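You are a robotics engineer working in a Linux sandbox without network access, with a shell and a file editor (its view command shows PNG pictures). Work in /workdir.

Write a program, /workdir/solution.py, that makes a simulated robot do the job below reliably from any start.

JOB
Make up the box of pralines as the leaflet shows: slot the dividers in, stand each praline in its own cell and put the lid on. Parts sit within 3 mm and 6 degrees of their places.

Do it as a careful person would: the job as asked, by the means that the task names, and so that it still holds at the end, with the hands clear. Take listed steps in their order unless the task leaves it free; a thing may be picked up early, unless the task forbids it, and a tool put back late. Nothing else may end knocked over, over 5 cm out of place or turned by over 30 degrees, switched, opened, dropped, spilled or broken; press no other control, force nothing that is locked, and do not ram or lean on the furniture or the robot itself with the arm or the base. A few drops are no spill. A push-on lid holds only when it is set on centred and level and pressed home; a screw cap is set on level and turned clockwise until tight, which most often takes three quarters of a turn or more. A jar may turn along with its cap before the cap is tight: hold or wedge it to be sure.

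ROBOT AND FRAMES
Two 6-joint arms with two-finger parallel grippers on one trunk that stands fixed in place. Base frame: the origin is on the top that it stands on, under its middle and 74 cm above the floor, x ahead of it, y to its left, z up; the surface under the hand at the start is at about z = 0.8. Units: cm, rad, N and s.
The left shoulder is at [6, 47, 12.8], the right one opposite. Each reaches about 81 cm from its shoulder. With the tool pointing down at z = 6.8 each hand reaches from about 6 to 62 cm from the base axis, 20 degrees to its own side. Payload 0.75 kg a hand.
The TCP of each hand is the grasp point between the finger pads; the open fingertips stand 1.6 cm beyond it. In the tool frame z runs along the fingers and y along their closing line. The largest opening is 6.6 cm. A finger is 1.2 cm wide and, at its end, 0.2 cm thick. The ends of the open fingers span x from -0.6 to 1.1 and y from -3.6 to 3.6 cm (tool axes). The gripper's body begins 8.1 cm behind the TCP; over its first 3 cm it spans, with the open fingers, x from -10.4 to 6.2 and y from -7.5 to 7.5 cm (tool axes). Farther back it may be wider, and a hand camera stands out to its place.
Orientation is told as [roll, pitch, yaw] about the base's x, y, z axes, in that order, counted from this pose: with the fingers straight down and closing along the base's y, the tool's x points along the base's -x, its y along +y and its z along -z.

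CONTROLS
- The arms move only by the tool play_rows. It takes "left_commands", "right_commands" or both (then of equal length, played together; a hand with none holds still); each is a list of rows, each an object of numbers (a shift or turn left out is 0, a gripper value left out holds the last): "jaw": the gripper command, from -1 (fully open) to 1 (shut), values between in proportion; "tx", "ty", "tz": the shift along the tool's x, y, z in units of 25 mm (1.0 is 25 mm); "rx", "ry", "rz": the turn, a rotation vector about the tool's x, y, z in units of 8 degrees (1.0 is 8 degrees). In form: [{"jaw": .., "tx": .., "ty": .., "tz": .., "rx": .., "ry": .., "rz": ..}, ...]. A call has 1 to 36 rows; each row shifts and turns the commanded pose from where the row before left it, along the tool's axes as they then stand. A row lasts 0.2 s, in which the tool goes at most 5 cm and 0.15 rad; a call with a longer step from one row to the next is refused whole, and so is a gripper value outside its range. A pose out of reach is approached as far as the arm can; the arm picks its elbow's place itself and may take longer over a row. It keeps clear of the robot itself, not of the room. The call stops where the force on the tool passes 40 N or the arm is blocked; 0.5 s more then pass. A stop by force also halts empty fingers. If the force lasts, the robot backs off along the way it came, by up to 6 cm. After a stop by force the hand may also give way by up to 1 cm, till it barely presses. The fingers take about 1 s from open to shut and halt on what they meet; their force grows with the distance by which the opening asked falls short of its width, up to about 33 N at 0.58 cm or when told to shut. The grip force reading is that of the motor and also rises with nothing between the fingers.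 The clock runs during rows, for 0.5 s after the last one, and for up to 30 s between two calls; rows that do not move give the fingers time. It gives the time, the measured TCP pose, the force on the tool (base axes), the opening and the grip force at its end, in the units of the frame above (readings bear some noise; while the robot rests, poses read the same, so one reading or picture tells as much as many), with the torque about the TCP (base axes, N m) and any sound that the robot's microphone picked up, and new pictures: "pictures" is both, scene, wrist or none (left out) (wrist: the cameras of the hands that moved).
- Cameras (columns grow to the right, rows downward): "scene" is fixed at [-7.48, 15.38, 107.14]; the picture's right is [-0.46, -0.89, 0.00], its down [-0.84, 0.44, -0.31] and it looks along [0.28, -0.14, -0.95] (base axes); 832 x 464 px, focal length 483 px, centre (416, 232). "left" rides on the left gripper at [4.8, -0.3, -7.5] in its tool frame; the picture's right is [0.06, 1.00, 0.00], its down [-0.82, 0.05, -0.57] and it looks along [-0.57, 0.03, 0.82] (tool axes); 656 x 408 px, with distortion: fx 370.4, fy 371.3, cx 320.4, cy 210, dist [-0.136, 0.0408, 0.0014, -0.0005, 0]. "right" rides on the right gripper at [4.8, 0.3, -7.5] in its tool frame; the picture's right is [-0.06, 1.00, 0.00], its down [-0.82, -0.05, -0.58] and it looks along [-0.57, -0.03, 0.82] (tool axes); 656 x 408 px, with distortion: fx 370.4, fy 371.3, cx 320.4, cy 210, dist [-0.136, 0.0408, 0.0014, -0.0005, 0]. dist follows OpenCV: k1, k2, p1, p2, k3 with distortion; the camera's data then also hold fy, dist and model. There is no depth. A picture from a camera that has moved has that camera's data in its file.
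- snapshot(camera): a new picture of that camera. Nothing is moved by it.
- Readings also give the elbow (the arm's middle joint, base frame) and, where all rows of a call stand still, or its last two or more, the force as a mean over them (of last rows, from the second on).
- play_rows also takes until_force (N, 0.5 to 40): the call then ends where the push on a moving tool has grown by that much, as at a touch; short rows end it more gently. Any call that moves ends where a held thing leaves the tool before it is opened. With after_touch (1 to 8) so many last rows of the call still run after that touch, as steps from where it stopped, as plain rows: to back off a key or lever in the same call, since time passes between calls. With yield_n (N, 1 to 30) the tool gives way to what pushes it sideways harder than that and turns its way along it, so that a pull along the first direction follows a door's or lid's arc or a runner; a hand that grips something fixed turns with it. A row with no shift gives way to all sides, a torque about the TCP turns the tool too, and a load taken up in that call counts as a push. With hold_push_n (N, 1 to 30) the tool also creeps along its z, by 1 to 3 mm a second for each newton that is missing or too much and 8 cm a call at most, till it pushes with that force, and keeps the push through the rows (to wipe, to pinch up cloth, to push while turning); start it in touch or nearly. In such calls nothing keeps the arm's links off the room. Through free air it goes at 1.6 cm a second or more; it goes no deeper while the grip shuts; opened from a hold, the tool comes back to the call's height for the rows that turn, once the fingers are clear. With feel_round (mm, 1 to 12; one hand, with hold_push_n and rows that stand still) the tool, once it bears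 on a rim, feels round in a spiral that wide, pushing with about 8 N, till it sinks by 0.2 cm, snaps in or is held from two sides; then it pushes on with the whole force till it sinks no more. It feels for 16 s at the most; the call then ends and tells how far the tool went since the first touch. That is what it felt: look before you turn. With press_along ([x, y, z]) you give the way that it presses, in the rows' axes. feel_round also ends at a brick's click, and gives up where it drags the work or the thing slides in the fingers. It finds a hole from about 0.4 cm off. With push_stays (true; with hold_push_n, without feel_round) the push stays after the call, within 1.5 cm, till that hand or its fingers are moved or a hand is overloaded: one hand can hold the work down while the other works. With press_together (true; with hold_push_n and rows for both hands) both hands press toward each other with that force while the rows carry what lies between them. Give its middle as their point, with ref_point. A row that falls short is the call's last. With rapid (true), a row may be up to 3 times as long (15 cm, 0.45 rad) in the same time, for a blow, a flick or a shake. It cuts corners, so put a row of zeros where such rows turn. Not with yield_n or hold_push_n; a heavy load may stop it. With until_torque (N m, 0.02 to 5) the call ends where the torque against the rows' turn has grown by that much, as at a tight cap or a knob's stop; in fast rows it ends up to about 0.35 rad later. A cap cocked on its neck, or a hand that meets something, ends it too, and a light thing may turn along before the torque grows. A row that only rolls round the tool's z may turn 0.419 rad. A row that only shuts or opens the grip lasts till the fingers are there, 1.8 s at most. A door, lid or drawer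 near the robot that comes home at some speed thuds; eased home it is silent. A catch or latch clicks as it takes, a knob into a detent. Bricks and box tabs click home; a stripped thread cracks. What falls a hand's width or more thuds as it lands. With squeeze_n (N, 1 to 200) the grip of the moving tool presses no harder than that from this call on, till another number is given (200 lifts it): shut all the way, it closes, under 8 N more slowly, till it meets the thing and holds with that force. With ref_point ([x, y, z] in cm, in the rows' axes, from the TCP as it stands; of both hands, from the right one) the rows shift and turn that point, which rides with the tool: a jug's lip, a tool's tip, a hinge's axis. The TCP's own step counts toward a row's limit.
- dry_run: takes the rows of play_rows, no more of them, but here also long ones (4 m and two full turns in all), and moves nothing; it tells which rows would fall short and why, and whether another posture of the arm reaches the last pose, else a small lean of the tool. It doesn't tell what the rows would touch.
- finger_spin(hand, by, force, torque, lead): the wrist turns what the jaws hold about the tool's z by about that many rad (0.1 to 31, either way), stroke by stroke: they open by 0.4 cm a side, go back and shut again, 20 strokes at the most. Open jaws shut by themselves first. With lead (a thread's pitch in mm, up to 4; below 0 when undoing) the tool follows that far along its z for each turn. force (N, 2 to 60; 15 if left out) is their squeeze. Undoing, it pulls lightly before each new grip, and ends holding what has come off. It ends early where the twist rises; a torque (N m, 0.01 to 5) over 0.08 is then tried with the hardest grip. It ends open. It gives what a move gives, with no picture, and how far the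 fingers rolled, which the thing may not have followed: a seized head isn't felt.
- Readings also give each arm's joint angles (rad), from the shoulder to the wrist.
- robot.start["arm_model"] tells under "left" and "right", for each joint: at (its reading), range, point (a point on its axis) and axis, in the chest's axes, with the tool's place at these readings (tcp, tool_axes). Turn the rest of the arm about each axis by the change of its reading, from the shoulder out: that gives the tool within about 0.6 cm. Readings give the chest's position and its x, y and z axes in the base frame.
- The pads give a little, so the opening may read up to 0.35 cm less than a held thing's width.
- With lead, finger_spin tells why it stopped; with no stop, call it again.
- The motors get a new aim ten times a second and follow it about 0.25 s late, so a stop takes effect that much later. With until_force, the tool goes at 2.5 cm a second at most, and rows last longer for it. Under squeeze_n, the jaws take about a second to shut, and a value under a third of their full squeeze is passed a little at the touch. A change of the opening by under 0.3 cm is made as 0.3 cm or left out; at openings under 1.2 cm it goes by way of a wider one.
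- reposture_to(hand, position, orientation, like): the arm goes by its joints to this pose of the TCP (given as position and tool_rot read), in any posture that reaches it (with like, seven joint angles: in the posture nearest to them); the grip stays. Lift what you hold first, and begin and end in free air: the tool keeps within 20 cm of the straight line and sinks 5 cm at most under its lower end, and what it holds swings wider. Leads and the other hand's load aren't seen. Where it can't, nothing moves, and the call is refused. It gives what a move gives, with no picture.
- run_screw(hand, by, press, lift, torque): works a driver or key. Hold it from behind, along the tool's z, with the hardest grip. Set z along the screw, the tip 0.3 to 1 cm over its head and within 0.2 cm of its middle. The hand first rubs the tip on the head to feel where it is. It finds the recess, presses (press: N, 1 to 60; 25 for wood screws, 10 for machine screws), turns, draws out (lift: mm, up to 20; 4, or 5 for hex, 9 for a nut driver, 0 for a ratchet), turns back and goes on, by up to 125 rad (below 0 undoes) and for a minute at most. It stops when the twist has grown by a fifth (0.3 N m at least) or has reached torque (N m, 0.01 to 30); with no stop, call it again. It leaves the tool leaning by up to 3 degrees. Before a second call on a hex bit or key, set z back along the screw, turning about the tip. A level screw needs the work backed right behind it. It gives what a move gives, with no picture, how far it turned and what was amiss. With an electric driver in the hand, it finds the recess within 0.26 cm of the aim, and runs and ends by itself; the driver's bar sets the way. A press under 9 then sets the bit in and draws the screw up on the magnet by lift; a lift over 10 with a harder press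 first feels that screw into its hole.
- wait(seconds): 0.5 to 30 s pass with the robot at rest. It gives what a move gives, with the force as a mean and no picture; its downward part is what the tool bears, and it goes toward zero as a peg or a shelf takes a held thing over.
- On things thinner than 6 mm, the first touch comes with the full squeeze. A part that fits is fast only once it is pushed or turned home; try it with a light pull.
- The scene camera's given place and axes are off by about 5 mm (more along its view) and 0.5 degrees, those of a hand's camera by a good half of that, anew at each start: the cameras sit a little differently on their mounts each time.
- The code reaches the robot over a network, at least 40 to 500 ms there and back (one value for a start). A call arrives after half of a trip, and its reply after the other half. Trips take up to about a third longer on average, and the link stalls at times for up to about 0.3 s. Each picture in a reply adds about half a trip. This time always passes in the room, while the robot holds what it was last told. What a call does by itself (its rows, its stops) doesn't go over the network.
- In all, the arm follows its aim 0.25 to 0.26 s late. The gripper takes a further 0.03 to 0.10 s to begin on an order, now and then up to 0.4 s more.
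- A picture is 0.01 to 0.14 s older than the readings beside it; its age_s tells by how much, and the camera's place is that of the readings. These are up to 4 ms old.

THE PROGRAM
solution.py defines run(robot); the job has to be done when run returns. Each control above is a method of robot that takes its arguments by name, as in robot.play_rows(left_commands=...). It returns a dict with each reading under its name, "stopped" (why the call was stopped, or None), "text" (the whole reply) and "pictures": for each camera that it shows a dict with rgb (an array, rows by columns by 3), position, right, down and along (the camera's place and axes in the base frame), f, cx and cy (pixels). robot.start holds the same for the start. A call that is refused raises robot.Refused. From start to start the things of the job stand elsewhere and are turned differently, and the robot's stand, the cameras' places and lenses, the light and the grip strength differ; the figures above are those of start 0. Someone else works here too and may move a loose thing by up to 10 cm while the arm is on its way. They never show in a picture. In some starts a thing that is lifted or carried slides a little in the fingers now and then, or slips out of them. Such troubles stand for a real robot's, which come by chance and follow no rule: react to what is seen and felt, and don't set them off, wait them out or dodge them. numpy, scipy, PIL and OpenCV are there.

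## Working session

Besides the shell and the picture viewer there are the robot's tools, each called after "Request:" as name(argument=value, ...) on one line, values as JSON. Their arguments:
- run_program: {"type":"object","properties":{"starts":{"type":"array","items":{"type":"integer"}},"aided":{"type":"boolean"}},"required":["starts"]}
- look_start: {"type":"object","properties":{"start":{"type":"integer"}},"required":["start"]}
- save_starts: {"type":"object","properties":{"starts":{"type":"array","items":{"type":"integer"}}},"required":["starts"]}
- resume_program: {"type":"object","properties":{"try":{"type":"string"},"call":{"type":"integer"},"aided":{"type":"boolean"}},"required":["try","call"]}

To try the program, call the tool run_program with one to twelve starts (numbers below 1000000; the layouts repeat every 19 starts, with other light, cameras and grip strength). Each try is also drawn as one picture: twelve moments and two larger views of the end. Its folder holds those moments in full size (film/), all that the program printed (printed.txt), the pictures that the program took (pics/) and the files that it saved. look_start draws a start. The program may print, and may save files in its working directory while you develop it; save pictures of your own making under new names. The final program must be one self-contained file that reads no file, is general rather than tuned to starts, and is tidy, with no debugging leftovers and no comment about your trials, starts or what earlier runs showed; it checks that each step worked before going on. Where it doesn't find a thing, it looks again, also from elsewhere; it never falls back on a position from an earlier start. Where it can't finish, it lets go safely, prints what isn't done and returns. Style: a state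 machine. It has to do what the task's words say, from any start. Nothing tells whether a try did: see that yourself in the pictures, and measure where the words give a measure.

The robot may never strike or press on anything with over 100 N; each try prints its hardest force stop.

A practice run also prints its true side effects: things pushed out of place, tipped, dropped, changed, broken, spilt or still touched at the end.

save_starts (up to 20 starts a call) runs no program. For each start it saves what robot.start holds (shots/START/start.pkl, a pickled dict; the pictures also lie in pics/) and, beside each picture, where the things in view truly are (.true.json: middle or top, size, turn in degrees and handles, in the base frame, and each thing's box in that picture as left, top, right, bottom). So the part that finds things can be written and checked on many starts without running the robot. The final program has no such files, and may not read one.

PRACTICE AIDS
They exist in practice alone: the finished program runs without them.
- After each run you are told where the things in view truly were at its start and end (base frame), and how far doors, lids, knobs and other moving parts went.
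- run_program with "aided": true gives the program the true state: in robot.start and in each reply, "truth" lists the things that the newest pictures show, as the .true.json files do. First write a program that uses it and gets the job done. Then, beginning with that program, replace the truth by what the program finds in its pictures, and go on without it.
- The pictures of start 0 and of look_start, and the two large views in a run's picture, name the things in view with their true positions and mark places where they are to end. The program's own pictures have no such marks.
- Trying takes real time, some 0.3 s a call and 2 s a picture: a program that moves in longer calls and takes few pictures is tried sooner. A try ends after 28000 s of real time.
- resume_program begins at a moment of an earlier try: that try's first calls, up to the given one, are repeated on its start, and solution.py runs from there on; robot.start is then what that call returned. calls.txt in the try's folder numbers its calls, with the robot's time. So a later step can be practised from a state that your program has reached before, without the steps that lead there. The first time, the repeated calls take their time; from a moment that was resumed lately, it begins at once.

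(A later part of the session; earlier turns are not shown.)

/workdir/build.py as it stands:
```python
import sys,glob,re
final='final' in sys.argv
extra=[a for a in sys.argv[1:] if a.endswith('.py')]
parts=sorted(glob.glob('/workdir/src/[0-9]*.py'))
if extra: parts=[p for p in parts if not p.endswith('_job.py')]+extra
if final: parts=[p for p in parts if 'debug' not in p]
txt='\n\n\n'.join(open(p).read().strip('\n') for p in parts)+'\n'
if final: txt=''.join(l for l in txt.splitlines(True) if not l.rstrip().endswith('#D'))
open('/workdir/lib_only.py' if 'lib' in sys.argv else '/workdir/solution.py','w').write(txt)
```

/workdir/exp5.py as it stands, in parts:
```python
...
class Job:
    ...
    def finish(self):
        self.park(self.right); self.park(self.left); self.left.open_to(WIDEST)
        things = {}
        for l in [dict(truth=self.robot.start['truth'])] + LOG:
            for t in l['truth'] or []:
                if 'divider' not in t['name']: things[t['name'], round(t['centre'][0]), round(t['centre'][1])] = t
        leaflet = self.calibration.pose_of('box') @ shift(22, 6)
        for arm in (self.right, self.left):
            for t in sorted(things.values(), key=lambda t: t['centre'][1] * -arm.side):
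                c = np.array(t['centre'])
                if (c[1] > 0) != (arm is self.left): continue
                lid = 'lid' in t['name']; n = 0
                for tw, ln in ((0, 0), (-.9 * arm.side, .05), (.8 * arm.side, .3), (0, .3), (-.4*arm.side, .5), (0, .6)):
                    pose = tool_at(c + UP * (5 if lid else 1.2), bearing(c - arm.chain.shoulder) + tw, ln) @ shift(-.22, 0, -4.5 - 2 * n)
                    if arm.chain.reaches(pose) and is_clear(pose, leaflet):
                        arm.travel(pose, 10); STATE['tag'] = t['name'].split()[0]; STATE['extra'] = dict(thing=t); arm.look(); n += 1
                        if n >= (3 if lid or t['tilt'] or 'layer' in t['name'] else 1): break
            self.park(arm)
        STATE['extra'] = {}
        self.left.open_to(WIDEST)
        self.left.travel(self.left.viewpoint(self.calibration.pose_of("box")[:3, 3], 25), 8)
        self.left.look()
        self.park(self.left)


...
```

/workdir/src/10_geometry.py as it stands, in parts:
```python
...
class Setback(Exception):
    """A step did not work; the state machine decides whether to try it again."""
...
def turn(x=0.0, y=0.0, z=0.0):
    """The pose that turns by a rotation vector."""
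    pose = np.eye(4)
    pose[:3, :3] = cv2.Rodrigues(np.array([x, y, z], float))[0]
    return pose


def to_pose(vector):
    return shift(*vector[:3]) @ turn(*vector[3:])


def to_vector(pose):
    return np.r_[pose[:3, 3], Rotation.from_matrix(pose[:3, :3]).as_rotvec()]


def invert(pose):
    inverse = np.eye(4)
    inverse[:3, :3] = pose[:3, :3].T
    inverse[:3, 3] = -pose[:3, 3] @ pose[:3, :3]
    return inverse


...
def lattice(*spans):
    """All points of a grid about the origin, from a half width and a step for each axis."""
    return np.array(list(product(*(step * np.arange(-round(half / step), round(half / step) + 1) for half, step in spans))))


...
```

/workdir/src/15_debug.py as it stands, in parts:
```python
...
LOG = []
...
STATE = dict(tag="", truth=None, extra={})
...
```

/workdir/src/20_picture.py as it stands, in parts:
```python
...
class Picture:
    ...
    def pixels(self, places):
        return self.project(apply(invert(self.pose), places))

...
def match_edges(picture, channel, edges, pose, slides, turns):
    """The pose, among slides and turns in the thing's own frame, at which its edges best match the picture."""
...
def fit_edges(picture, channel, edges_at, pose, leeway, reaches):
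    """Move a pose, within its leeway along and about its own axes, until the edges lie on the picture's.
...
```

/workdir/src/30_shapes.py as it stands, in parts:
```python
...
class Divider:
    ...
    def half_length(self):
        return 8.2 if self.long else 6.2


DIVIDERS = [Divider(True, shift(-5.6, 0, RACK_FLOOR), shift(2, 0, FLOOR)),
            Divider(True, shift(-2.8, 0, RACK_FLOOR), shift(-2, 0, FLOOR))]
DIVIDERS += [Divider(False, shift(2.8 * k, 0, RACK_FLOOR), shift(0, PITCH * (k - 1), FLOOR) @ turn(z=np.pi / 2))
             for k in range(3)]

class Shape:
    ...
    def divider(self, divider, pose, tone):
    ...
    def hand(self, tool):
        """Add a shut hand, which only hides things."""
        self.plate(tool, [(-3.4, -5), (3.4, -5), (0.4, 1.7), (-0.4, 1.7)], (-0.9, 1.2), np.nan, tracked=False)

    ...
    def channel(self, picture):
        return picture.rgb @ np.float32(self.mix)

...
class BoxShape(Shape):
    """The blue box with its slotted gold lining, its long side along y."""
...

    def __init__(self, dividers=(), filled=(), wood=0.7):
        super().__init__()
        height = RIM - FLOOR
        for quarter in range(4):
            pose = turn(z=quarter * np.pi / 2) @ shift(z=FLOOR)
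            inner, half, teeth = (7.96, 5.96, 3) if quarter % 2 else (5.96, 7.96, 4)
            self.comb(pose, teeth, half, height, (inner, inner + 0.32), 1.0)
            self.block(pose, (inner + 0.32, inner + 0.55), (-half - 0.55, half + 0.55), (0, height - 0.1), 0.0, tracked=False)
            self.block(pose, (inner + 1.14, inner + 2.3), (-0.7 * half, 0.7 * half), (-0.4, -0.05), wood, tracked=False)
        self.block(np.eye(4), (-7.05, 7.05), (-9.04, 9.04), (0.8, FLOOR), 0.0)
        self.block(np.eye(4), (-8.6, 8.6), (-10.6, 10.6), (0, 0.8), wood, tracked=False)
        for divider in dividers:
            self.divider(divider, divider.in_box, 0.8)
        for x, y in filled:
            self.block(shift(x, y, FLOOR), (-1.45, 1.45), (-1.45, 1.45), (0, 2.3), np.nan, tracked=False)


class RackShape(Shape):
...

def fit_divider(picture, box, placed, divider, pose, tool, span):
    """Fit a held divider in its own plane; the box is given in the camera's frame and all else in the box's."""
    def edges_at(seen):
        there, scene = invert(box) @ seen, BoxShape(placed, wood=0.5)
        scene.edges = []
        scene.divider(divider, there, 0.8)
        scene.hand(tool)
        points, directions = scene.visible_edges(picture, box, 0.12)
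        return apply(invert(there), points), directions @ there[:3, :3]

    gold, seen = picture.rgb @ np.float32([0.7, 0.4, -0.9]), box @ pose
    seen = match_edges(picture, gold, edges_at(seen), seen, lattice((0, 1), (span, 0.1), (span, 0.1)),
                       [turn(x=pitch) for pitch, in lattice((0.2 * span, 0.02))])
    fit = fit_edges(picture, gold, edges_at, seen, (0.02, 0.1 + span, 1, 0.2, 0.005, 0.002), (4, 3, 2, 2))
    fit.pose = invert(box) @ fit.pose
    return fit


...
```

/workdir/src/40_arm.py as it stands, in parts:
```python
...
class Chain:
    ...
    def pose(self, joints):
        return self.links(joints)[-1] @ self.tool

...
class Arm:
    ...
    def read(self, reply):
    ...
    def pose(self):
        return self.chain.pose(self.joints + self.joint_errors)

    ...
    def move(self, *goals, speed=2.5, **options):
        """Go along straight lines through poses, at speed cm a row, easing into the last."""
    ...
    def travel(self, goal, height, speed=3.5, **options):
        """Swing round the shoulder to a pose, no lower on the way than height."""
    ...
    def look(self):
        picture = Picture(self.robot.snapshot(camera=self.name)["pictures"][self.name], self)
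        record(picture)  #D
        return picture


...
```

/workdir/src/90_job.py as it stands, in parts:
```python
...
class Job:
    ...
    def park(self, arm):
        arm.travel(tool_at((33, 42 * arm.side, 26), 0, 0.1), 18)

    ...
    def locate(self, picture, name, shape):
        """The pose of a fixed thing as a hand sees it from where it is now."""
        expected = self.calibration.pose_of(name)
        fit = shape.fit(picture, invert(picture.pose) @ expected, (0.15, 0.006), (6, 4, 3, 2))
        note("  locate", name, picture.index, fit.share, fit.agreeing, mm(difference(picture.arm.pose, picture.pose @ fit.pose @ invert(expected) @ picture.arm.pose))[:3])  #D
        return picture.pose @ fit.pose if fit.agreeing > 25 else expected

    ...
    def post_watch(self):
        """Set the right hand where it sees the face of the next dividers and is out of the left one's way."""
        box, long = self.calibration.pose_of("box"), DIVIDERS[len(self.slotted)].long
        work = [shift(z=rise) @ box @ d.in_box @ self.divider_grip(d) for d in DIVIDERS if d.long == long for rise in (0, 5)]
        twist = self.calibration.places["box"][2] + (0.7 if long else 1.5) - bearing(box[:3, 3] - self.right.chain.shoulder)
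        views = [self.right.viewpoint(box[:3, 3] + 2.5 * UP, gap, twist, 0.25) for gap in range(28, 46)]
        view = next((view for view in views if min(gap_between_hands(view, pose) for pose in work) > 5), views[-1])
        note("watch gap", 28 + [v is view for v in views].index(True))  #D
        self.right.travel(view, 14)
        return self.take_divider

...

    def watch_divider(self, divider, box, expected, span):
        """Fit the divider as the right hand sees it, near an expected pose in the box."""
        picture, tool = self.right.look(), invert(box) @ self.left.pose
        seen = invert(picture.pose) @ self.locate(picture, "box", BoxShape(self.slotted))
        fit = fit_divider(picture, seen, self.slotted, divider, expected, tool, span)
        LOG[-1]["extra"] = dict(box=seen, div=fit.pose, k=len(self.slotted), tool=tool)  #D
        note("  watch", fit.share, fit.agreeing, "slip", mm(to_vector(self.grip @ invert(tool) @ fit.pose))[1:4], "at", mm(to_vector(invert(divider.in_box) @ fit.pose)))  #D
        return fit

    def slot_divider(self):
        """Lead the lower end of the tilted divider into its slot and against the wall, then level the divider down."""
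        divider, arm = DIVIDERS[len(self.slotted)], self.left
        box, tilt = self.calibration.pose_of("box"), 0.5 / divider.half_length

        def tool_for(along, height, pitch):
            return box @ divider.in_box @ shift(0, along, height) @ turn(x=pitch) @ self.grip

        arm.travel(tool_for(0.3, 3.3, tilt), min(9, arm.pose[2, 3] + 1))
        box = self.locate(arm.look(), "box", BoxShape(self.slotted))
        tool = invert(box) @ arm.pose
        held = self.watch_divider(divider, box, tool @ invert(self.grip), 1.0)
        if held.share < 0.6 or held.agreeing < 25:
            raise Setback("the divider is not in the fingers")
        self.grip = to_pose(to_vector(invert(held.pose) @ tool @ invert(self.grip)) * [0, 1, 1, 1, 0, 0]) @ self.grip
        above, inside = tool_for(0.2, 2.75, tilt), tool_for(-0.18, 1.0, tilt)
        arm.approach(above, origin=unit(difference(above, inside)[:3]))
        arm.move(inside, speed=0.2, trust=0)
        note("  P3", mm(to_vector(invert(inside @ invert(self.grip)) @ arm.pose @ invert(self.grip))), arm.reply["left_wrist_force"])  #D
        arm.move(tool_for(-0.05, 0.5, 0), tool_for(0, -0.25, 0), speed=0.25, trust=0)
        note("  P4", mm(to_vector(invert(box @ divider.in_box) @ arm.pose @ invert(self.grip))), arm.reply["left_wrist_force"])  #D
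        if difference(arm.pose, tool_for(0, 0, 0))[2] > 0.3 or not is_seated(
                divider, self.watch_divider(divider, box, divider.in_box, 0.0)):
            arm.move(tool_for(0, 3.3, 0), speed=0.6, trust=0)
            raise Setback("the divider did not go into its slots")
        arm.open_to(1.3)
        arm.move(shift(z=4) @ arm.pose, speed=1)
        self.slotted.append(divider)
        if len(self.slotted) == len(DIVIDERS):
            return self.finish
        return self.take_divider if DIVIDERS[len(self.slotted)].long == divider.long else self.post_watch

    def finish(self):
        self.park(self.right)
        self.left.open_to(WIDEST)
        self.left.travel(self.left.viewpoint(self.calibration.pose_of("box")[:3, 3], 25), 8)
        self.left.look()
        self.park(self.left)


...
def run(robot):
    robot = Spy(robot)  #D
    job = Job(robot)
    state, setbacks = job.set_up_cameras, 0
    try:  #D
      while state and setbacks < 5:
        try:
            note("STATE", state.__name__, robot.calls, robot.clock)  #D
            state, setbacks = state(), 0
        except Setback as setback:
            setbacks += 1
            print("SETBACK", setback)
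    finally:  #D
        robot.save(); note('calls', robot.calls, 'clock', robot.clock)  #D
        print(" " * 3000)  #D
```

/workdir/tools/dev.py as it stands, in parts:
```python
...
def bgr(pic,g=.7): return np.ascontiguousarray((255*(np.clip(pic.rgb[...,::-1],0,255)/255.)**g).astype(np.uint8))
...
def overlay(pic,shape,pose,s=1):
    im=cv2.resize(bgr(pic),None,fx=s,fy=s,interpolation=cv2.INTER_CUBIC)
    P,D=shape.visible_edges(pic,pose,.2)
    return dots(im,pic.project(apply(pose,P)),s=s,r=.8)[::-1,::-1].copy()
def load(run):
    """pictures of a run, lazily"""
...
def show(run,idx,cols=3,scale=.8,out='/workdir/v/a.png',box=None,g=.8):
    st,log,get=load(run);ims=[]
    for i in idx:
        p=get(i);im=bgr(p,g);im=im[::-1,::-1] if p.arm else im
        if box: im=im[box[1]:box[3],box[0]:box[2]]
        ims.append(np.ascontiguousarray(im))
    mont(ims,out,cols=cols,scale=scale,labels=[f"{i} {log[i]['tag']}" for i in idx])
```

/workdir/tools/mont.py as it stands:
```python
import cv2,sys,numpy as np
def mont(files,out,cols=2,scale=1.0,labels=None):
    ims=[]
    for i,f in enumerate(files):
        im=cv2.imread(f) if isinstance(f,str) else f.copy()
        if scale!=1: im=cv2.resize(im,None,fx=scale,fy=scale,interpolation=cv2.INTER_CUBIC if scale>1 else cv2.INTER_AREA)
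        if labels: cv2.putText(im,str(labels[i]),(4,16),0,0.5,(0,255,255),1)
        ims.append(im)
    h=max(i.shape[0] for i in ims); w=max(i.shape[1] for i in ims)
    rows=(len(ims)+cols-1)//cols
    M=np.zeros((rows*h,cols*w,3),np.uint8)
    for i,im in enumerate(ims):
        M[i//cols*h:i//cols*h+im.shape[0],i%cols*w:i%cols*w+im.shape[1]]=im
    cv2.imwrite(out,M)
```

```bash
cd /workdir
for s in 20 22 25 26 30 37 36; do echo S$s; grep -v '^ *$' runs/016_start$s/printed.txt | awk '/take_divider/{printf "\n|"} /P3/{p=$0} /P4/{gsub(/[][,]/," ",p);split(p,a," ");gsub(/[][,]/," ");printf " (%s %s %s > %s)",a[2],a[3],a[4],$4} /SETBACK/{printf " X:%s",$5$6}' | tr '\n' ' '; echo; done; grep -v '^ *$' runs/016_start30/printed.txt | grep -v 'locate box [0-9]* 0.[89]\|STATE' | tail -32 | cut -c1-110 | sed 's/  */ /g'
```

```text
S20
 | (0.23 0.89 0.68 > -0.75) | (-0.28 1.26 1.69 > -1.29) | (-0.09 0.86 1.09 > -0.75) | (0.43 2.02 -0.25 > -0.76) | (-1.75 1.45 1.58 > -0.81)
S22
 | (-0.13 1.17 -1.5 > -0.1) | (1.16 1.58 1.87 > -0.72) | (0.24 1.39 -1.35 > -0.49) | (-0.77 1.53 1.86 > 10.25) X:notgo (-0.96 2.46 4.68 > 9.84) X:notgo (-0.46 1.99 0.58 > -1.2) | (-0.55 1.33 1.72 > -0.09)
S25
 | (-0.28 1.12 -0.62 > -0.52) | (0.53 4.65 3.02 > 6.07) X:notgo (-0.68 1.83 -0.78 > -0.47) | (-0.54 1.69 1.76 > -0.32) | (-0.79 1.73 0.12 > -0.95) | (-0.05 0.74 1.32 > 0.08) X:notgo (-0.8 0.09 0.89 > -0.52)
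S26
 X:notfound | (0.15 1.02 1.21 > -0.39) | (1.08 1.1 1.96 > 9.15) X:notgo (0.19 1.12 -0.35 > -0.49) | (-1.94 2.49 5.61 > 10.5) X:notgo (-0.04 1.34 1.05 > -0.39) | (-0.96 -1.12 1.45 > 8.9) X:notgo (0.54 0.57 0.61 > 9.88) X:notgo (-3.22 0.81 7.17 > 15.79) X:notgo (-0.57 1.59 0.9 > -0.19) | (-0.17 1.28 -0.74 > -0.4)
S30
 | (-0.45 1.34 0.97 > -0.05) | (3.11 2.22 6.88 > 15.36) X:notgo (1.53 2.18 1.8 > -0.92) | (1.65 1.87 -2.58 > -0.59) | (1.4 1.26 0.76 > 9.7) X:notgo (-0.43 -0.47 1.49 > 10.14) X:notgo (-0.16 0.66 1.04 > 10.61) X:notgo (0.71 -0.49 2.03 > 10.96) X:notgo (-1.38 0.45 1.46 > 11.04) X:notgo
S37
 | (1.13 0.91 1.67 > 0.75) X:notgo (0.13 0. -0.81 > -0.13) | (1.15 1.36 1.72 > -1.04) | (-0.33 1.44 -0.31 > -0.46) | (0.3 -0.24 1.19 > 9.48) X:notgo (-1.43 -0.05 1.98 > 10.94) X:notgo (-0.37 -0.32 1.08 > 11.2) X:notgo (-0.67 -0.09 1.38 > 10.71) X:notgo (-1.17 -0.05 1.63 > 12.84) X:notgo
S36
 | (0.17 2.09 -3.1 > 0.14) | (-0.76 1.96 -3.4 > 1.53) X:notgo (-0.54 1.66 -2.18 > 1.91) X:notgo (0.34 0.9 -1.96 > 1.04) X:notgo (0.62 1.04 1.14 > 1.47) | (-1.93 2.29 7.16 > 11.23) X:notgo (-0.37 1.61 -3.15 > -0.29) | (-0.75 1.68 0.2 > -1.51) | (-0.88 0.77 1.34 > -0.42)
 grip 0.11 33.0
 locate box 44 0.79 279 [-2.42 -0.19 -1.65]
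 watch 0.67 98 slip [-6.1 0.07 -0.22] at [ 0.59 -1.91 34.92 4.39 0.62 -0.1 ]
 approach 2 [0.49 0.5 0.02 0.14 0.38 0.02]
 P3 [ 1.4 1.26 0.76 0.5 -0.05 -0.06] [-2.7, 3.9, 6.4]
 P4 [-1.39 -2.73 9.7 -0.16 0.9 -0.54] [0.5, 2.7, 22.3]
SETBACK the divider did not go into its slots
 locate box 46 0.77 273 [-2.7 0.41 -1.68]
 watch 0.7 93 slip [-3.95 -0.8 6.68] at [ 1.56 -0.97 31.54 11.52 0.36 -0.22]
 approach 3 [ 0.7 0.59 -0.37 -0.04 -0.13 0.32]
 P3 [-0.43 -0.47 1.49 0.04 0.09 0.19] [1.3, -4.2, 6.3]
 P4 [-0.99 -4.35 10.14 -0.8 0.83 -0.08] [-4.0, 9.1, 22.5]
SETBACK the divider did not go into its slots
 locate box 48 0.76 270 [-2.24 0.36 -1.68]
 watch 0.71 99 slip [-3.03 -1.49 7.2 ] at [ 0.25 -0.44 32.88 11.36 0.5 -0.21]
 approach 2 [ 0.06 0.3 0.17 0.08 -0.2 0.06]
 P3 [-0.16 0.66 1.04 0.11 0.13 -0.07] [0.2, -2.0, 8.7]
 P4 [-1.02 -3.52 10.61 -0.98 0.76 -0.18] [-3.4, 4.9, 27.5]
SETBACK the divider did not go into its slots
 locate box 50 0.77 273 [-2.15 0.78 -1.25]
 watch 0.72 103 slip [ 2.47 -0.86 7.59] at [ 0.15 7.55 33.41 12.19 -0.01 0.3 ]
 approach 2 [-0.49 0.35 0.27 0.5 -0.14 0.03]
 P3 [ 0.71 -0.49 2.03 -0.26 0.15 -0.11] [0.7, -2.8, 6.9]
 P4 [-1.12 -4.57 10.96 -1.34 0.4 -0.48] [-3.5, 5.6, 22.1]
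SETBACK the divider did not go into its slots
 locate box 52 0.77 273 [-2.9 0.94 -1.83]
 watch 0.7 100 slip [ 0.66 -1.84 7.6 ] at [ 1.58 4.46 31.98 11.93 -0.45 0.23]
 approach 2 [-0.64 0.26 -1.54 0.15 -0.26 -0.09]
 P3 [-1.38 0.45 1.46 0.23 0.26 0.09] [-0.8, -1.4, 5.7]
 P4 [-2.12 -4.47 11.04 -1.14 0.67 -0.16] [-4.6, 5.9, 24.0]
SETBACK the divider did not go into its slots
calls 164 clock 301.3
```

```bash
cd /workdir && for s in 20 22 25 26 30 37 36; do stat -c '%y' runs/016_start$s/pics/000_scene.png runs/016_start$s/printed.txt 2>/dev/null | cut -c12-19 | tr '\n' ' '; ls runs/016_start$s/pics/*.png | wc -l; done; cat > t17.py <<'E'
exec(open('tools/dev.py').read())
ims=[]
for run in ('016_start30','016_start37','016_start26'):
  st,log,get=load(run)
  idx=[i for i,l in enumerate(log) if l['cam']=='right' and l['tag']=='div3']
  for i in idx[:1]+([idx[1]] if run[-1]=='0' else []):
    p=get(i);e=p.extra;k=e['k'];d=DIVIDERS[k]
    S=BoxShape(DIVIDERS[:k],wood=.5);S.edges=[];S.divider(d,e['div'],.8);S.hand(e['tool'])
    ims.append(overlay(p,S,e['box'],3)[400:720,660:1300])
mont(ims,'v/a.png',cols=2)
E
python3 t17.py
```

```text
00:00:00 23:09:44 67
00:00:00 23:11:26 71
00:00:00 23:12:04 74
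00:00:00 23:13:24 84
00:00:00 23:09:28 56
00:00:00 23:09:41 57
00:00:00 23:11:53 77
```

View /workdir/v/a.png

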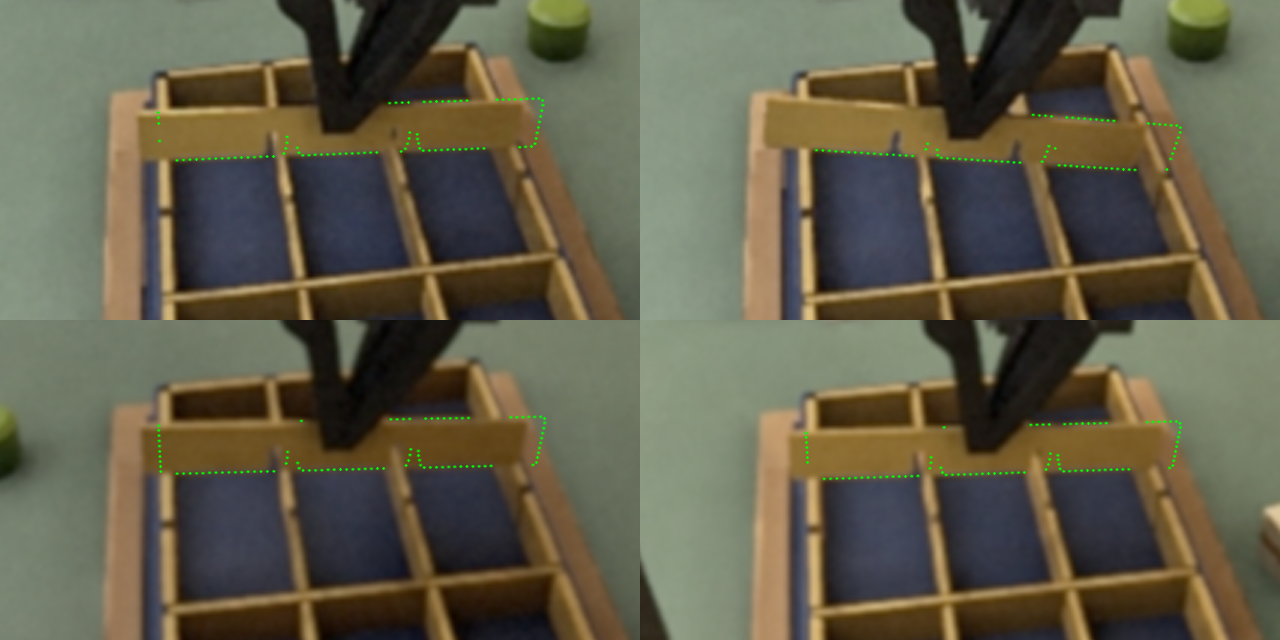

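```bash
cd /workdir && cat > tools/divlog.py <<'E'
import sys,re,glob
for f in sorted(sum((glob.glob(f'runs/{a}/printed.txt') for a in sys.argv[1:]),[])):
    k=-1;row=[];rows=[]
    for l in open(f):
        n=re.findall(r'-?\d+\.?\d*',l.replace('P3','').replace('P4',''))
        if 'STATE take_div' in l: k+=1
        if 'STATE' in l:
            if row: rows.append(row)
            row=[f'{f[9:-12]} d{k}'] if 'slot_div' in l else []
        elif row:
            if 'watch' in l and 'gap' not in l: row.append(f'w{n[0]} [{" ".join(n[2:5])}]')
            elif 'approach' in l: row.append(f'a{n[0]} [{n[1]} {n[2]} {n[3]} y{n[6]}]')
            elif 'P3' in l: row.append(f'P3 [{" ".join(n[:3])}]')
            elif 'P4' in l: row.append(f'P4 {n[2]}')
            elif 'SETBACK' in l: row.append('XX')
    for r in rows+[row]*bool(row): print(' '.join(r))
E
python3 tools/divlog.py 016_start2[256] 016_start36
```

```text
start22 d0 w1.0 [0.28 0.83 0.06] a2 [-0.01 -0.03 -0.67 y-0.14] P3 [-0.13 1.17 -1.5] P4 -0.1 w1.0 [1.14 0.11 0.03]
start22 d1 w0.93 [0.25 0.15 -0.07] a2 [0.34 0.17 0.67 y0.24] P3 [1.16 1.58 1.87] P4 -0.72 w0.91 [0.48 1.07 -0.01]
start22 d2 w0.86 [0.3 -0.8 0.15] a1 [-0.38 -0.44 -1.03 y0.29] P3 [0.24 1.39 -1.35] P4 -0.49 w0.69 [1.31 0.21 -0.1]
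start22 d3 w0.82 [-0.06 -0.49 0.12] a2 [-0.07 -0.38 -0.25 y0.01] P3 [-0.77 1.53 1.86] P4 10.25 XX
start22 d3 w0.78 [9.01 1.32 6.05] a1 [0.27 0.02 0.48 y-0.19] P3 [-0.96 2.46 4.68] P4 9.84 XX
start22 d3 w0.93 [-8.81 0.56 -6.38] a1 [0.26 0.62 0.22 y0.26] P3 [-0.46 1.99 0.58] P4 -1.2 w0.64 [0.92 1.04 -0.05]
start22 d4 w0.77 [-0.65 -0.21 0.25] a1 [0.1 -0.28 -0.48 y-0.06] P3 [-0.55 1.33 1.72] P4 -0.09 w0.63 [0.62 0.76 -0.]
start25 d0 w0.98 [0.12 0.1 0.19] a2 [-0.37 -0.71 0.71 y0.02] P3 [-0.28 1.12 -0.62] P4 -0.52 w1.0 [0.42 0.42 -0.04]
start25 d1 w0.99 [0.67 0.25 0.21] a5 [1.87 -0.25 1.67 y-0.21] P3 [0.53 4.65 3.02] P4 6.07 XX
start25 d1 w0.83 [1.29 2.06 6.65] a3 [0.5 -0.64 0.13 y0.05] P3 [-0.68 1.83 -0.78] P4 -0.47 w0.96 [-0.1 0.1 -0.25]
start25 d2 w0.86 [1.53 0.42 -0.43] a1 [0.63 0.42 -0.97 y0.19] P3 [-0.54 1.69 1.76] P4 -0.32 w0.82 [0.56 0.03 -0.09]
start25 d3 w0.84 [0.15 -0.41 -0.21] a1 [-0.01 0.08 -0.51 y0.12] P3 [-0.79 1.73 0.12] P4 -0.95 w0.67 [1.04 0.7 -0.1]
start25 d4 w0.88 [0.55 0.13 1.38] a2 [0.65 -0.29 -0.1 y0.23] P3 [-0.05 0.74 1.32] P4 0.08 w0.95 [1.44 1.29 -1.06] XX
start25 d4 w0.75 [-0.02 1.21 -1.51] a1 [0.45 0.6 0.69 y-0.18] P3 [-0.8 0.09 0.89] P4 -0.52 w0.77 [1.33 0.76 0.03]
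start26 d0 w1.0 [0.19 0.06 0.11] a2 [0.54 -0.61 0.84 y-0.11] P3 [0.15 1.02 1.21] P4 -0.39 w1.0 [0.4 0.58 0.06]
start26 d1 w0.92 [-0.28 0.96 0.08] a2 [-0.67 -0.39 -1. y-0.27] P3 [1.08 1.1 1.96] P4 9.15 XX
start26 d1 w0.99 [-0.81 -0.43 -5.46] a2 [0.17 0.67 -0.53 y-0.23] P3 [0.19 1.12 -0.35] P4 -0.49 w0.9 [0.46 0.61 -0.22]
start26 d2 w0.87 [-0.53 -0.07 0.18] a2 [-0.27 -0.06 -0.27 y-0.] P3 [-1.94 2.49 5.61] P4 10.5 XX
start26 d2 w0.88 [0.9 0.62 6.23] a1 [-0.33 0.7 -0.11 y-0.27] P3 [-0.04 1.34 1.05] P4 -0.39 w0.83 [0.09 0.38 -0.22]
start26 d3 w0.64 [-5.98 -0.81 -0.1] a3 [-0.24 0.45 -1.25 y0.] P3 [-0.96 -1.12 1.45] P4 8.9 XX
start26 d3 w0.7 [3.28 0.53 6.88] a3 [-0.04 0.38 -0.53 y-0.21] P3 [0.54 0.57 0.61] P4 9.88 XX
start26 d3 w0.73 [10.61 0.97 7.05] a3 [-0.26 -0.09 -0.08 y-0.08] P3 [-3.22 0.81 7.17] P4 15.79 XX
start26 d3 w0.92 [-5.26 0.65 0.08] a1 [-0.25 0.36 -0.47 y0.04] P3 [-0.57 1.59 0.9] P4 -0.19 w0.8 [0.19 0.62 0.49]
start26 d4 w0.84 [-1.28 -0.78 0.38] a2 [0.17 0.68 0.04 y0.] P3 [-0.17 1.28 -0.74] P4 -0.4 w0.91 [-0.46 0.66 0.2]
start36 d0 w0.97 [0.08 -0.06 0.25] a2 [-0.64 0.26 -0.16 y-0.13] P3 [0.17 2.09 -3.1] P4 0.14 w0.99 [0.51 0.22 -0.21]
start36 d1 w0.98 [0.11 0.25 0.02] a4 [-0.16 0.09 0.03 y0.06] P3 [-0.76 1.96 -3.4] P4 1.53 w0.99 [-0.16 0.45 -1.22] XX
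start36 d1 w0.99 [-0.27 0.03 -0.85] a4 [-0.31 -0.44 0.27 y-0.26] P3 [-0.54 1.66 -2.18] P4 1.91 w0.99 [1.1 0.48 -1.21] XX
start36 d1 w0.99 [-0.19 -0.18 -0.89] a1 [-0.32 0.28 -1.17 y0.11] P3 [0.34 0.9 -1.96] P4 1.04 w0.99 [1.15 0.6 -1.01] XX
start36 d1 w0.99 [-0.24 0.02 -0.64] a1 [-0.65 -0.14 -0.87 y-0.01] P3 [0.62 1.04 1.14] P4 1.47 w0.98 [0.55 0.14 -0.34]
start36 d2 w0.74 [9.26 0.67 -0.18] a5 [-0.42 -1. 2.06 y-0.17] P3 [-1.93 2.29 7.16] P4 11.23 XX
start36 d2 w0.96 [-7.16 0.19 -5.22] a3 [0.47 0.78 -1.03 y-0.07] P3 [-0.37 1.61 -3.15] P4 -0.29 w0.83 [0.79 0.3 -0.29]
start36 d3 w0.83 [0.98 -0.28 -0.35] a3 [-0.82 -0.24 0.53 y0.14] P3 [-0.75 1.68 0.2] P4 -1.51 w0.88 [0.2 1.71 -0.3]
start36 d4 w0.92 [-0.03 -0.32 0.43] a5 [-0.65 0.36 -0.67 y0.06] P3 [-0.88 0.77 1.34] P4 -0.42 w0.93 [1.18 0.35 0.22]
```

```bash
cd /workdir && python3 - <<'E'
s=open('src/30_shapes.py').read()
s=s.replace("filled=(), wood=0.7):","filled=()):").replace("(-0.4, -0.05), wood,","(-0.4, -0.05), np.nan,").replace("(0, 0.8), wood,","(0, 0.8), 0.7,").replace("BoxShape(placed, wood=0.5)","BoxShape(placed)")
s=s.replace("picture.rgb @ np.float32([0.7, 0.4, -0.9])","BoxShape().channel(picture)")
s=s.replace('''    seen = match_edges(picture, gold, edges_at(seen), seen, lattice((0, 1), (span, 0.1), (span, 0.1)),
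                       [turn(x=pitch) for pitch, in lattice((0.2 * span, 0.02))])
    fit = fit_edges(picture, gold, edges_at, seen, (0.02, 0.1 + span, 1, 0.2, 0.005, 0.002), (4, 3, 2, 2))
    fit.pose''','''    leeway, reaches = (0.02, 0.3, 1, 0.2, 0.005, 0.002), (4, 3, 2, 2)
    fit = fit_edges(picture, gold, edges_at, seen, leeway, reaches)
    for span in spans:
        if fit.share < 0.88:
            start = match_edges(picture, gold, edges_at(seen), seen, lattice((0, 1), (span, 0.1), (span, 0.1)),
                                [turn(x=pitch) for pitch, in lattice((0.2 * span, 0.02))])
            fit = max(fit, fit_edges(picture, gold, edges_at, start, leeway, reaches), key=lambda fit: fit.share)
    fit.pose''').replace("divider, pose, tool, span):","divider, pose, tool, spans):")
s=s.replace('''        return 8.2 if self.long else 6.2
''','''        return 8.2 if self.long else 6.2

    @property
    def show_height(self):
        """How high over the floor of the box its ends show best to the watching hand."""
        return 3.3 if self.long else 9.0
''')
open('src/30_shapes.py','w').write(s)
s=open('src/90_job.py').read()
s=s.replace("for rise in (0, 5)]","for rise in (0, d.show_height + 1)]")
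s=s.replace("expected, span):","expected, spans=()):").replace("expected, tool, span)","expected, tool, spans)")
i=s.index("        arm.travel(tool_for(0.3, 3.3");j=s.index("        above, inside =")
s=s[:i]+'''        arm.travel(tool_for(0.3, divider.show_height, tilt), min(9, arm.pose[2, 3] + 1))
        box = self.locate(arm.look(), "box", BoxShape(self.slotted))
        tool = invert(box) @ arm.pose
        held = self.watch_divider(divider, box, tool @ invert(self.grip), (0.6, 1.5))
        if held.share < 0.6 or held.agreeing < 25:
            raise Setback("the divider is not in the fingers")
        slip = to_vector(invert(held.pose) @ tool @ invert(self.grip)) * [0, 1, 1, 1, 0, 0]
        self.grip = to_pose(slip * np.where(np.abs(slip) < [1, 0.12, 0.12, 0.008, 1, 1], 0.5, 1)) @ self.grip
        if not divider.long:
            arm.move(tool_for(0.3, 3.5, tilt))
            box = self.locate(arm.look(), "box", BoxShape(self.slotted))
'''+s[j:]
s=s.replace("arm.move(tool_for(-0.05, 0.5, 0), tool_for(0, -0.25, 0), speed=0.25, trust=0)","arm.move(tool_for(-0.03, 0.5, 0), tool_for(0.03, -0.45, 0), speed=0.25, trust=0)")
s=s.replace("divider.in_box, 0.0))","divider.in_box))")
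open('src/90_job.py','w').write(s)
E
cat > t20.py <<'E'
exec(open('tools/dev.py').read())
st,log,get=load('016_start25')
idx=[i for i,l in enumerate(log) if l['tag']=='survey'][:11]
show('016_start25',idx,cols=3,scale=.72,g=.9)
E
python3 t20.py
```

```text
(no output)
```

View /workdir/v/a.png

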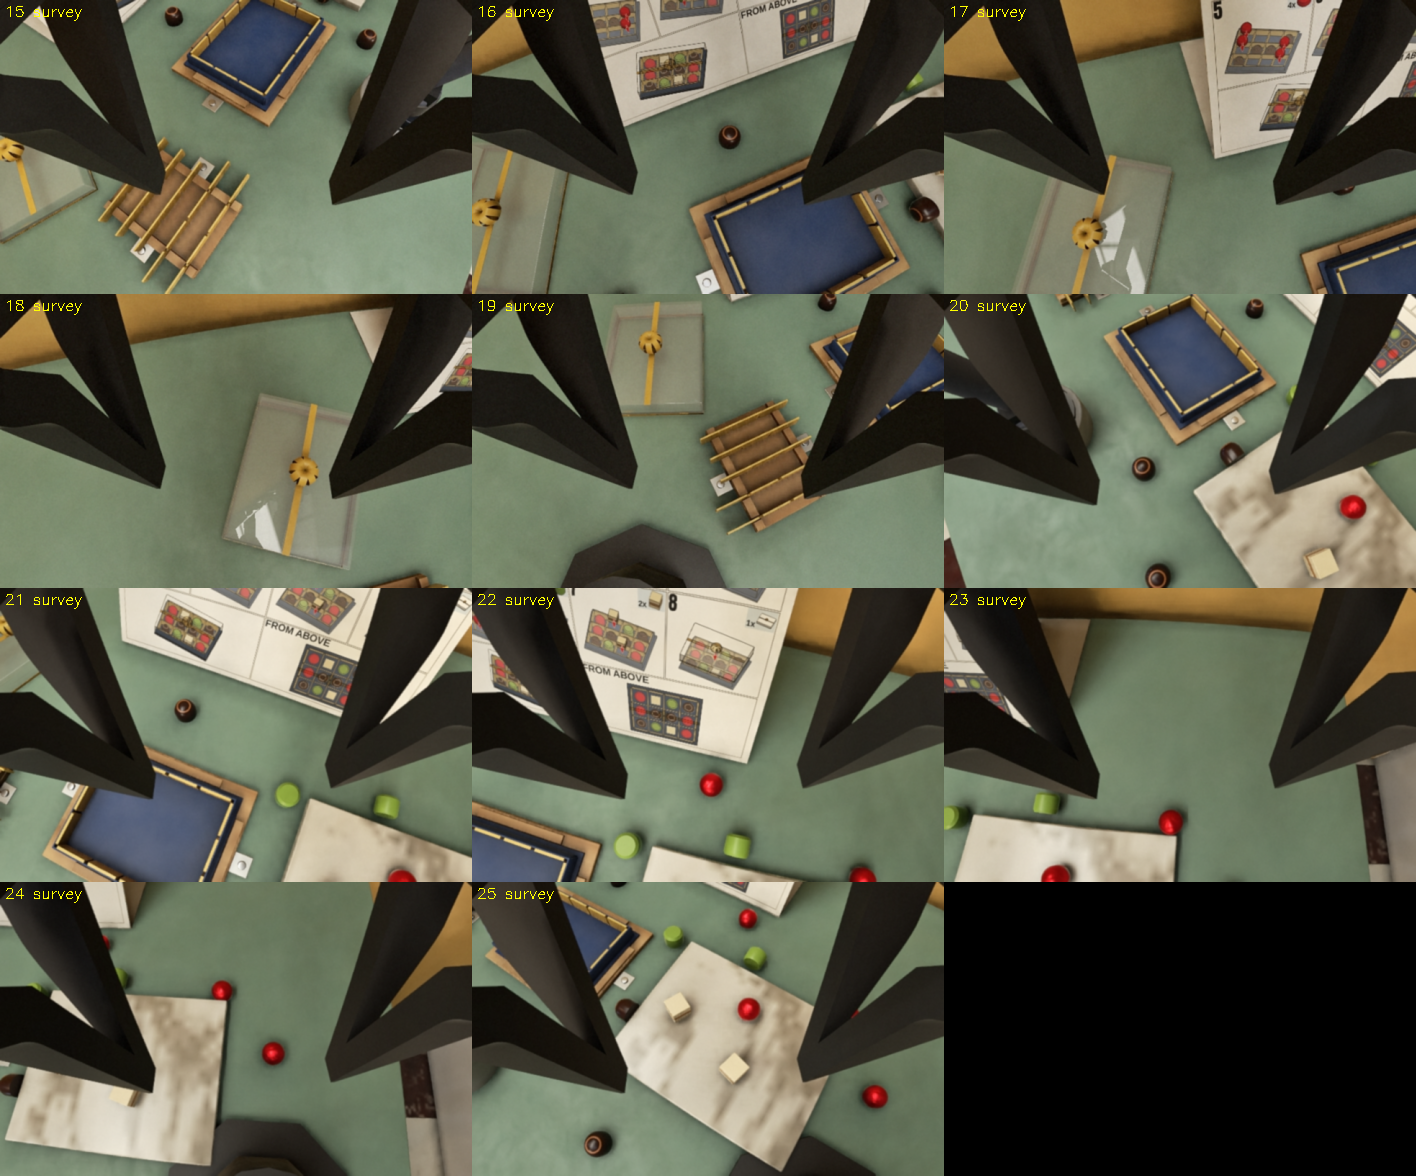

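```bash
cd /workdir && cat > t21.py <<'E'
exec(open('tools/dev.py').read())
ims=[];lab=[];seen={}
for n in (20,22,25,26,36):
    st,log,get=load(f'016_start{n}')
    for i,l in enumerate(log):
        t=l['extra'].get('thing')
        if not t or 'lid' in t['name']: continue
        key=(t['name'],bool(t['tilt']));seen[key]=seen.get(key,0)+1
        if not t['tilt'] and (seen[key]%4 if 'layer' not in t['name'] else seen[key]%3): continue
        p=get(i,True);u=p.pixels(np.array(t['centre'])).round().astype(int)
        im=cv2.copyMakeBorder(bgr(p,.85),100,100,100,100,0)[u[1]+100-78:u[1]+100+78,u[0]+100-78:u[0]+100+78][::-1,::-1].copy()
        ims.append(im);lab.append(f"{n}/{i} {t['tilt']} {t['centre'][2]}")
mont(ims,'v/a.png',cols=9,labels=lab)
E
python3 t21.py
```

```text
(no output)
```

View /workdir/v/a.png

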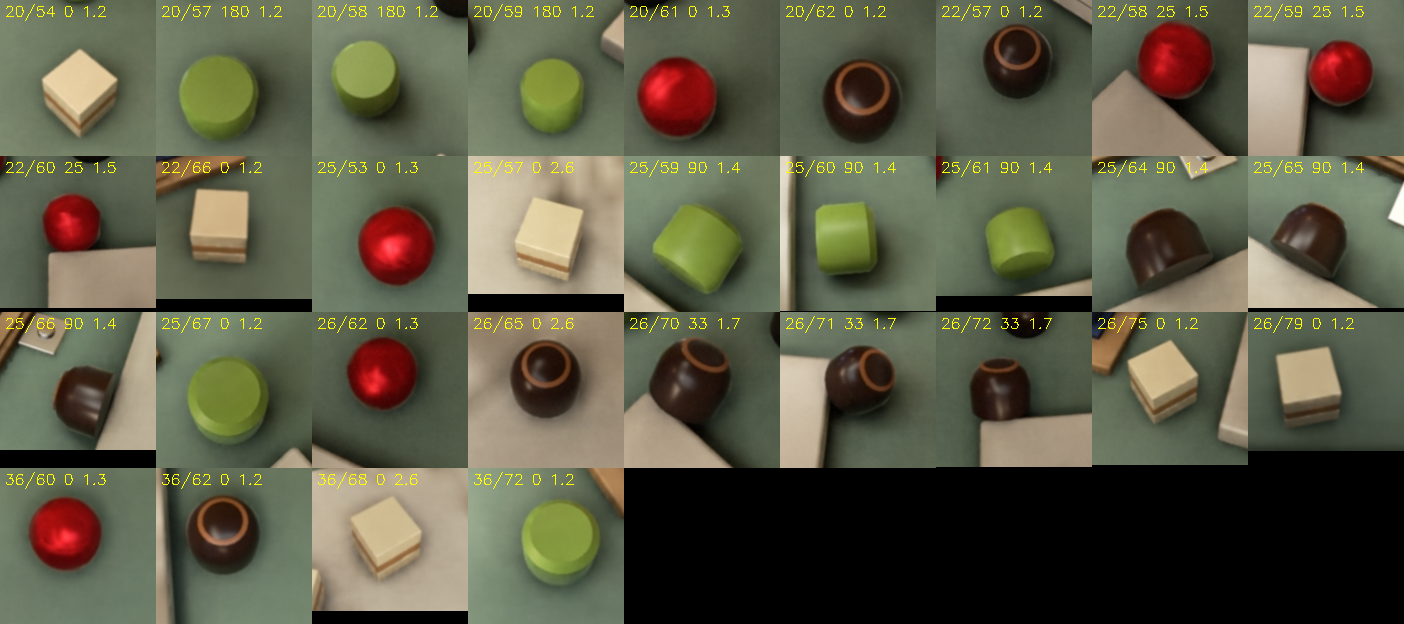

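```bash
cd /workdir && python3 - <<'E'
old=open('/workdir/exp5.py').read()
blk=old[old.index("    def finish(self):"):old.index("        STATE['extra'] = {}\n")]+"        STATE['extra'] = {}\n"
blk=blk.replace("-4.5 - 2 * n","-4 - n").replace("(3 if lid or t['tilt'] or 'layer' in t['name'] else 1)","(5 if t['tilt'] else 3 if lid or 'layer' in t['name'] or 'cherry' in t['name'] else 1)")
s=open('/workdir/src/90_job.py').read()
s=s.replace('''    def finish(self):
        self.park(self.right)
''',blk).replace("setbacks < 5","setbacks < 8")
open('/workdir/exp5.py','w').write(s)
E
python3 build.py exp5.py
```

```text
(no output)
```

Request:
run_program(starts=[30,37,56], aided=true)

```text
start 30: the program ran to its end; ended at 438 s after 229 calls; force stops 0; side effects: none; picture: runs/017_start30/film.png
truly, at the start (base frame, cm): long divider middle [20.9, 36.0, 1.7], turned -90.0 degrees; long divider middle [23.7, 36.0, 1.7], turned -90.0 degrees; short divider middle [26.5, 36.0, 1.7], turned -90.0 degrees; short divider middle [29.3, 36.0, 1.7], turned -90.0 degrees; short divider middle [32.1, 36.0, 1.7], turned -90.0 degrees; dark praline middle [43.1, 6.2, 1.2], turned -36.0 degrees; dark praline middle [29.1, -10.0, 2.6], turned -3.0 degrees; dark praline middle [13.9, -23.1, 1.2], turned -167.0 degrees; dark praline middle [30.2, -23.2, 2.6], turned 36.0 degrees; cherry praline middle [49.7, 3.9, 1.3], turned 18.0 degrees; cherry praline middle [31.5, -36.2, 1.3], turned -45.0 degrees; cherry praline middle [47.0, -21.4, 1.4], turned -18.0 degrees; cherry praline middle [45.9, -32.3, 1.3], turned -178.0 degrees; pistachio praline middle [42.1, 21.9, 1.2], turned -12.0 degrees; pistachio praline middle [37.9, -2.4, 1.2], turned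 14.0 degrees; layered praline middle [47.1, -11.3, 1.2], turned -17.0 degrees
truly, at the end (base frame, cm): long divider middle [33.0, 9.9, 2.1], turned -90.0 degrees; long divider middle [29.0, 9.9, 2.1], turned -90.0 degrees; short divider middle [31.0, 5.9, 2.1], turned 0.0 degrees; short divider middle [31.0, 9.9, 2.1], turned 0.0 degrees; short divider middle [31.0, 13.9, 2.1], turned 0.0 degrees; dark praline middle [43.1, 6.2, 1.2], turned -36.0 degrees; dark praline middle [29.1, -10.0, 2.6], turned -3.0 degrees; dark praline middle [13.9, -23.1, 1.2], turned -167.0 degrees; dark praline middle [30.2, -23.2, 2.6], turned 36.0 degrees; cherry praline middle [49.7, 3.9, 1.3], turned 18.0 degrees; cherry praline middle [31.5, -36.2, 1.3], turned -45.0 degrees; cherry praline middle [47.0, -21.4, 1.4], turned -18.0 degrees; cherry praline middle [45.9, -32.3, 1.3], turned -178.0 degrees; pistachio praline middle [42.1, 21.9, 1.2], turned -12.0 degrees; pistachio praline middle [37.9, -2.4, 1.2], turned 14.0 degrees; layered praline middle [47.1, -11.3, 1.2], turned -17.0 degrees

start 37: the program ran to its end; ended at 436 s after 216 calls; force stops 0; side effects: none; picture: runs/017_start37/film.png
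truly, at the start (base frame, cm): long divider middle [20.9, 36.0, 1.7], turned -90.0 degrees; long divider middle [23.7, 36.0, 1.7], turned -90.0 degrees; short divider middle [26.5, 36.0, 1.7], turned -90.0 degrees; short divider middle [29.3, 36.0, 1.7], turned -90.0 degrees; short divider middle [32.1, 36.0, 1.7], turned -90.0 degrees; dark praline middle [44.5, -15.1, 1.2], turned 1.0 degrees; dark praline middle [19.3, -22.3, 1.2], turned 80.0 degrees; dark praline middle [47.5, -15.6, 1.2], turned -23.0 degrees; dark praline middle [42.8, -0.9, 1.2], turned 5.0 degrees; cherry praline middle [47.2, -25.0, 1.3], turned -51.0 degrees; cherry praline middle [44.3, -34.7, 1.3], turned 86.0 degrees; cherry praline middle [17.0, -4.4, 1.3], turned 168.0 degrees; cherry praline middle [19.7, 4.5, 1.3], turned -172.0 degrees; pistachio praline middle [17.5, 18.2, 1.2], turned 170.0 degrees; pistachio praline middle [15.1, -31.2, 1.2], turned 154.0 degrees; layered praline middle [29.9, -24.7, 2.6], turned 162.0 degrees
truly, at the end (base frame, cm): long divider middle [33.1, 9.9, 2.1], turned -90.0 degrees; long divider middle [29.1, 9.9, 2.1], turned -90.0 degrees; short divider middle [31.1, 5.9, 2.1], turned 0.0 degrees; short divider middle [31.1, 9.9, 2.1], turned 0.0 degrees; short divider middle [31.1, 13.9, 2.1], turned 0.0 degrees; dark praline middle [44.5, -15.1, 1.2], turned 1.0 degrees; dark praline middle [19.3, -22.3, 1.2], turned 80.0 degrees; dark praline middle [47.5, -15.6, 1.2], turned -23.0 degrees; dark praline middle [42.8, -0.9, 1.2], turned 5.0 degrees; cherry praline middle [47.2, -25.0, 1.3], turned -51.0 degrees; cherry praline middle [44.3, -34.7, 1.3], turned 86.0 degrees; cherry praline middle [17.0, -4.4, 1.3], turned 168.0 degrees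; cherry praline middle [19.7, 4.5, 1.3], turned -172.0 degrees; pistachio praline middle [17.5, 18.2, 1.2], turned 170.0 degrees; pistachio praline middle [15.1, -31.2, 1.2], turned 154.0 degrees; layered praline middle [29.9, -24.7, 2.6], turned 162.0 degrees

start 56: the program ran to its end; ended at 465 s after 233 calls; force stops 0; side effects: none; picture: runs/017_start56/film.png
truly, at the start (base frame, cm): long divider middle [20.9, 36.0, 1.7], turned -90.0 degrees; long divider middle [23.7, 36.0, 1.7], turned -90.0 degrees; short divider middle [26.5, 36.0, 1.7], turned -90.0 degrees; short divider middle [29.3, 36.0, 1.7], turned -90.0 degrees; short divider middle [32.1, 36.0, 1.7], turned -90.0 degrees; dark praline middle [44.5, -15.1, 1.2], turned 1.0 degrees; dark praline middle [47.5, -15.6, 1.2], turned -23.0 degrees; dark praline middle [42.8, -0.9, 1.2], turned 5.0 degrees; cherry praline middle [47.2, -25.0, 1.3], turned -51.0 degrees; cherry praline middle [44.3, -34.7, 1.3], turned 86.0 degrees; cherry praline middle [17.0, -4.4, 1.3], turned 168.0 degrees; cherry praline middle [19.7, 4.5, 1.3], turned -172.0 degrees; pistachio praline middle [17.5, 18.2, 1.2], turned 170.0 degrees; layered praline middle [29.9, -24.7, 2.6], turned 162.0 degrees; layered praline middle [36.1, -14.0, 2.6], turned 18.0 degrees; clear box lid middle [51.6, 45.1, 2.7], turned -31.0 degrees
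truly, at the end (base frame, cm): long divider middle [33.1, 9.9, 2.1], turned -90.0 degrees; long divider middle [29.1, 9.9, 2.1], turned -90.0 degrees; short divider middle [31.1, 5.9, 2.1], turned 0.0 degrees; short divider middle [31.1, 9.9, 2.1], turned 0.0 degrees; short divider middle [31.0, 13.9, 2.1], turned 0.0 degrees; dark praline middle [44.5, -15.1, 1.2], turned 1.0 degrees; dark praline middle [19.3, -22.3, 1.2], turned 80.0 degrees; dark praline middle [47.5, -15.6, 1.2], turned -23.0 degrees; dark praline middle [42.8, -0.9, 1.2], turned 5.0 degrees; cherry praline middle [47.2, -25.0, 1.3], turned -51.0 degrees; cherry praline middle [44.3, -34.7, 1.3], turned 86.0 degrees; cherry praline middle [17.0, -4.4, 1.3], turned 168.0 degrees; cherry praline middle [19.7, 4.5, 1.3], turned -172.0 degrees; pistachio praline middle [17.5, 18.2, 1.2], turned 170.0 degrees; pistachio praline middle [15.1, -31.2, 1.2], turned 154.0 degrees; layered praline middle [29.9, -24.7, 2.6], turned 162.0 degrees
```

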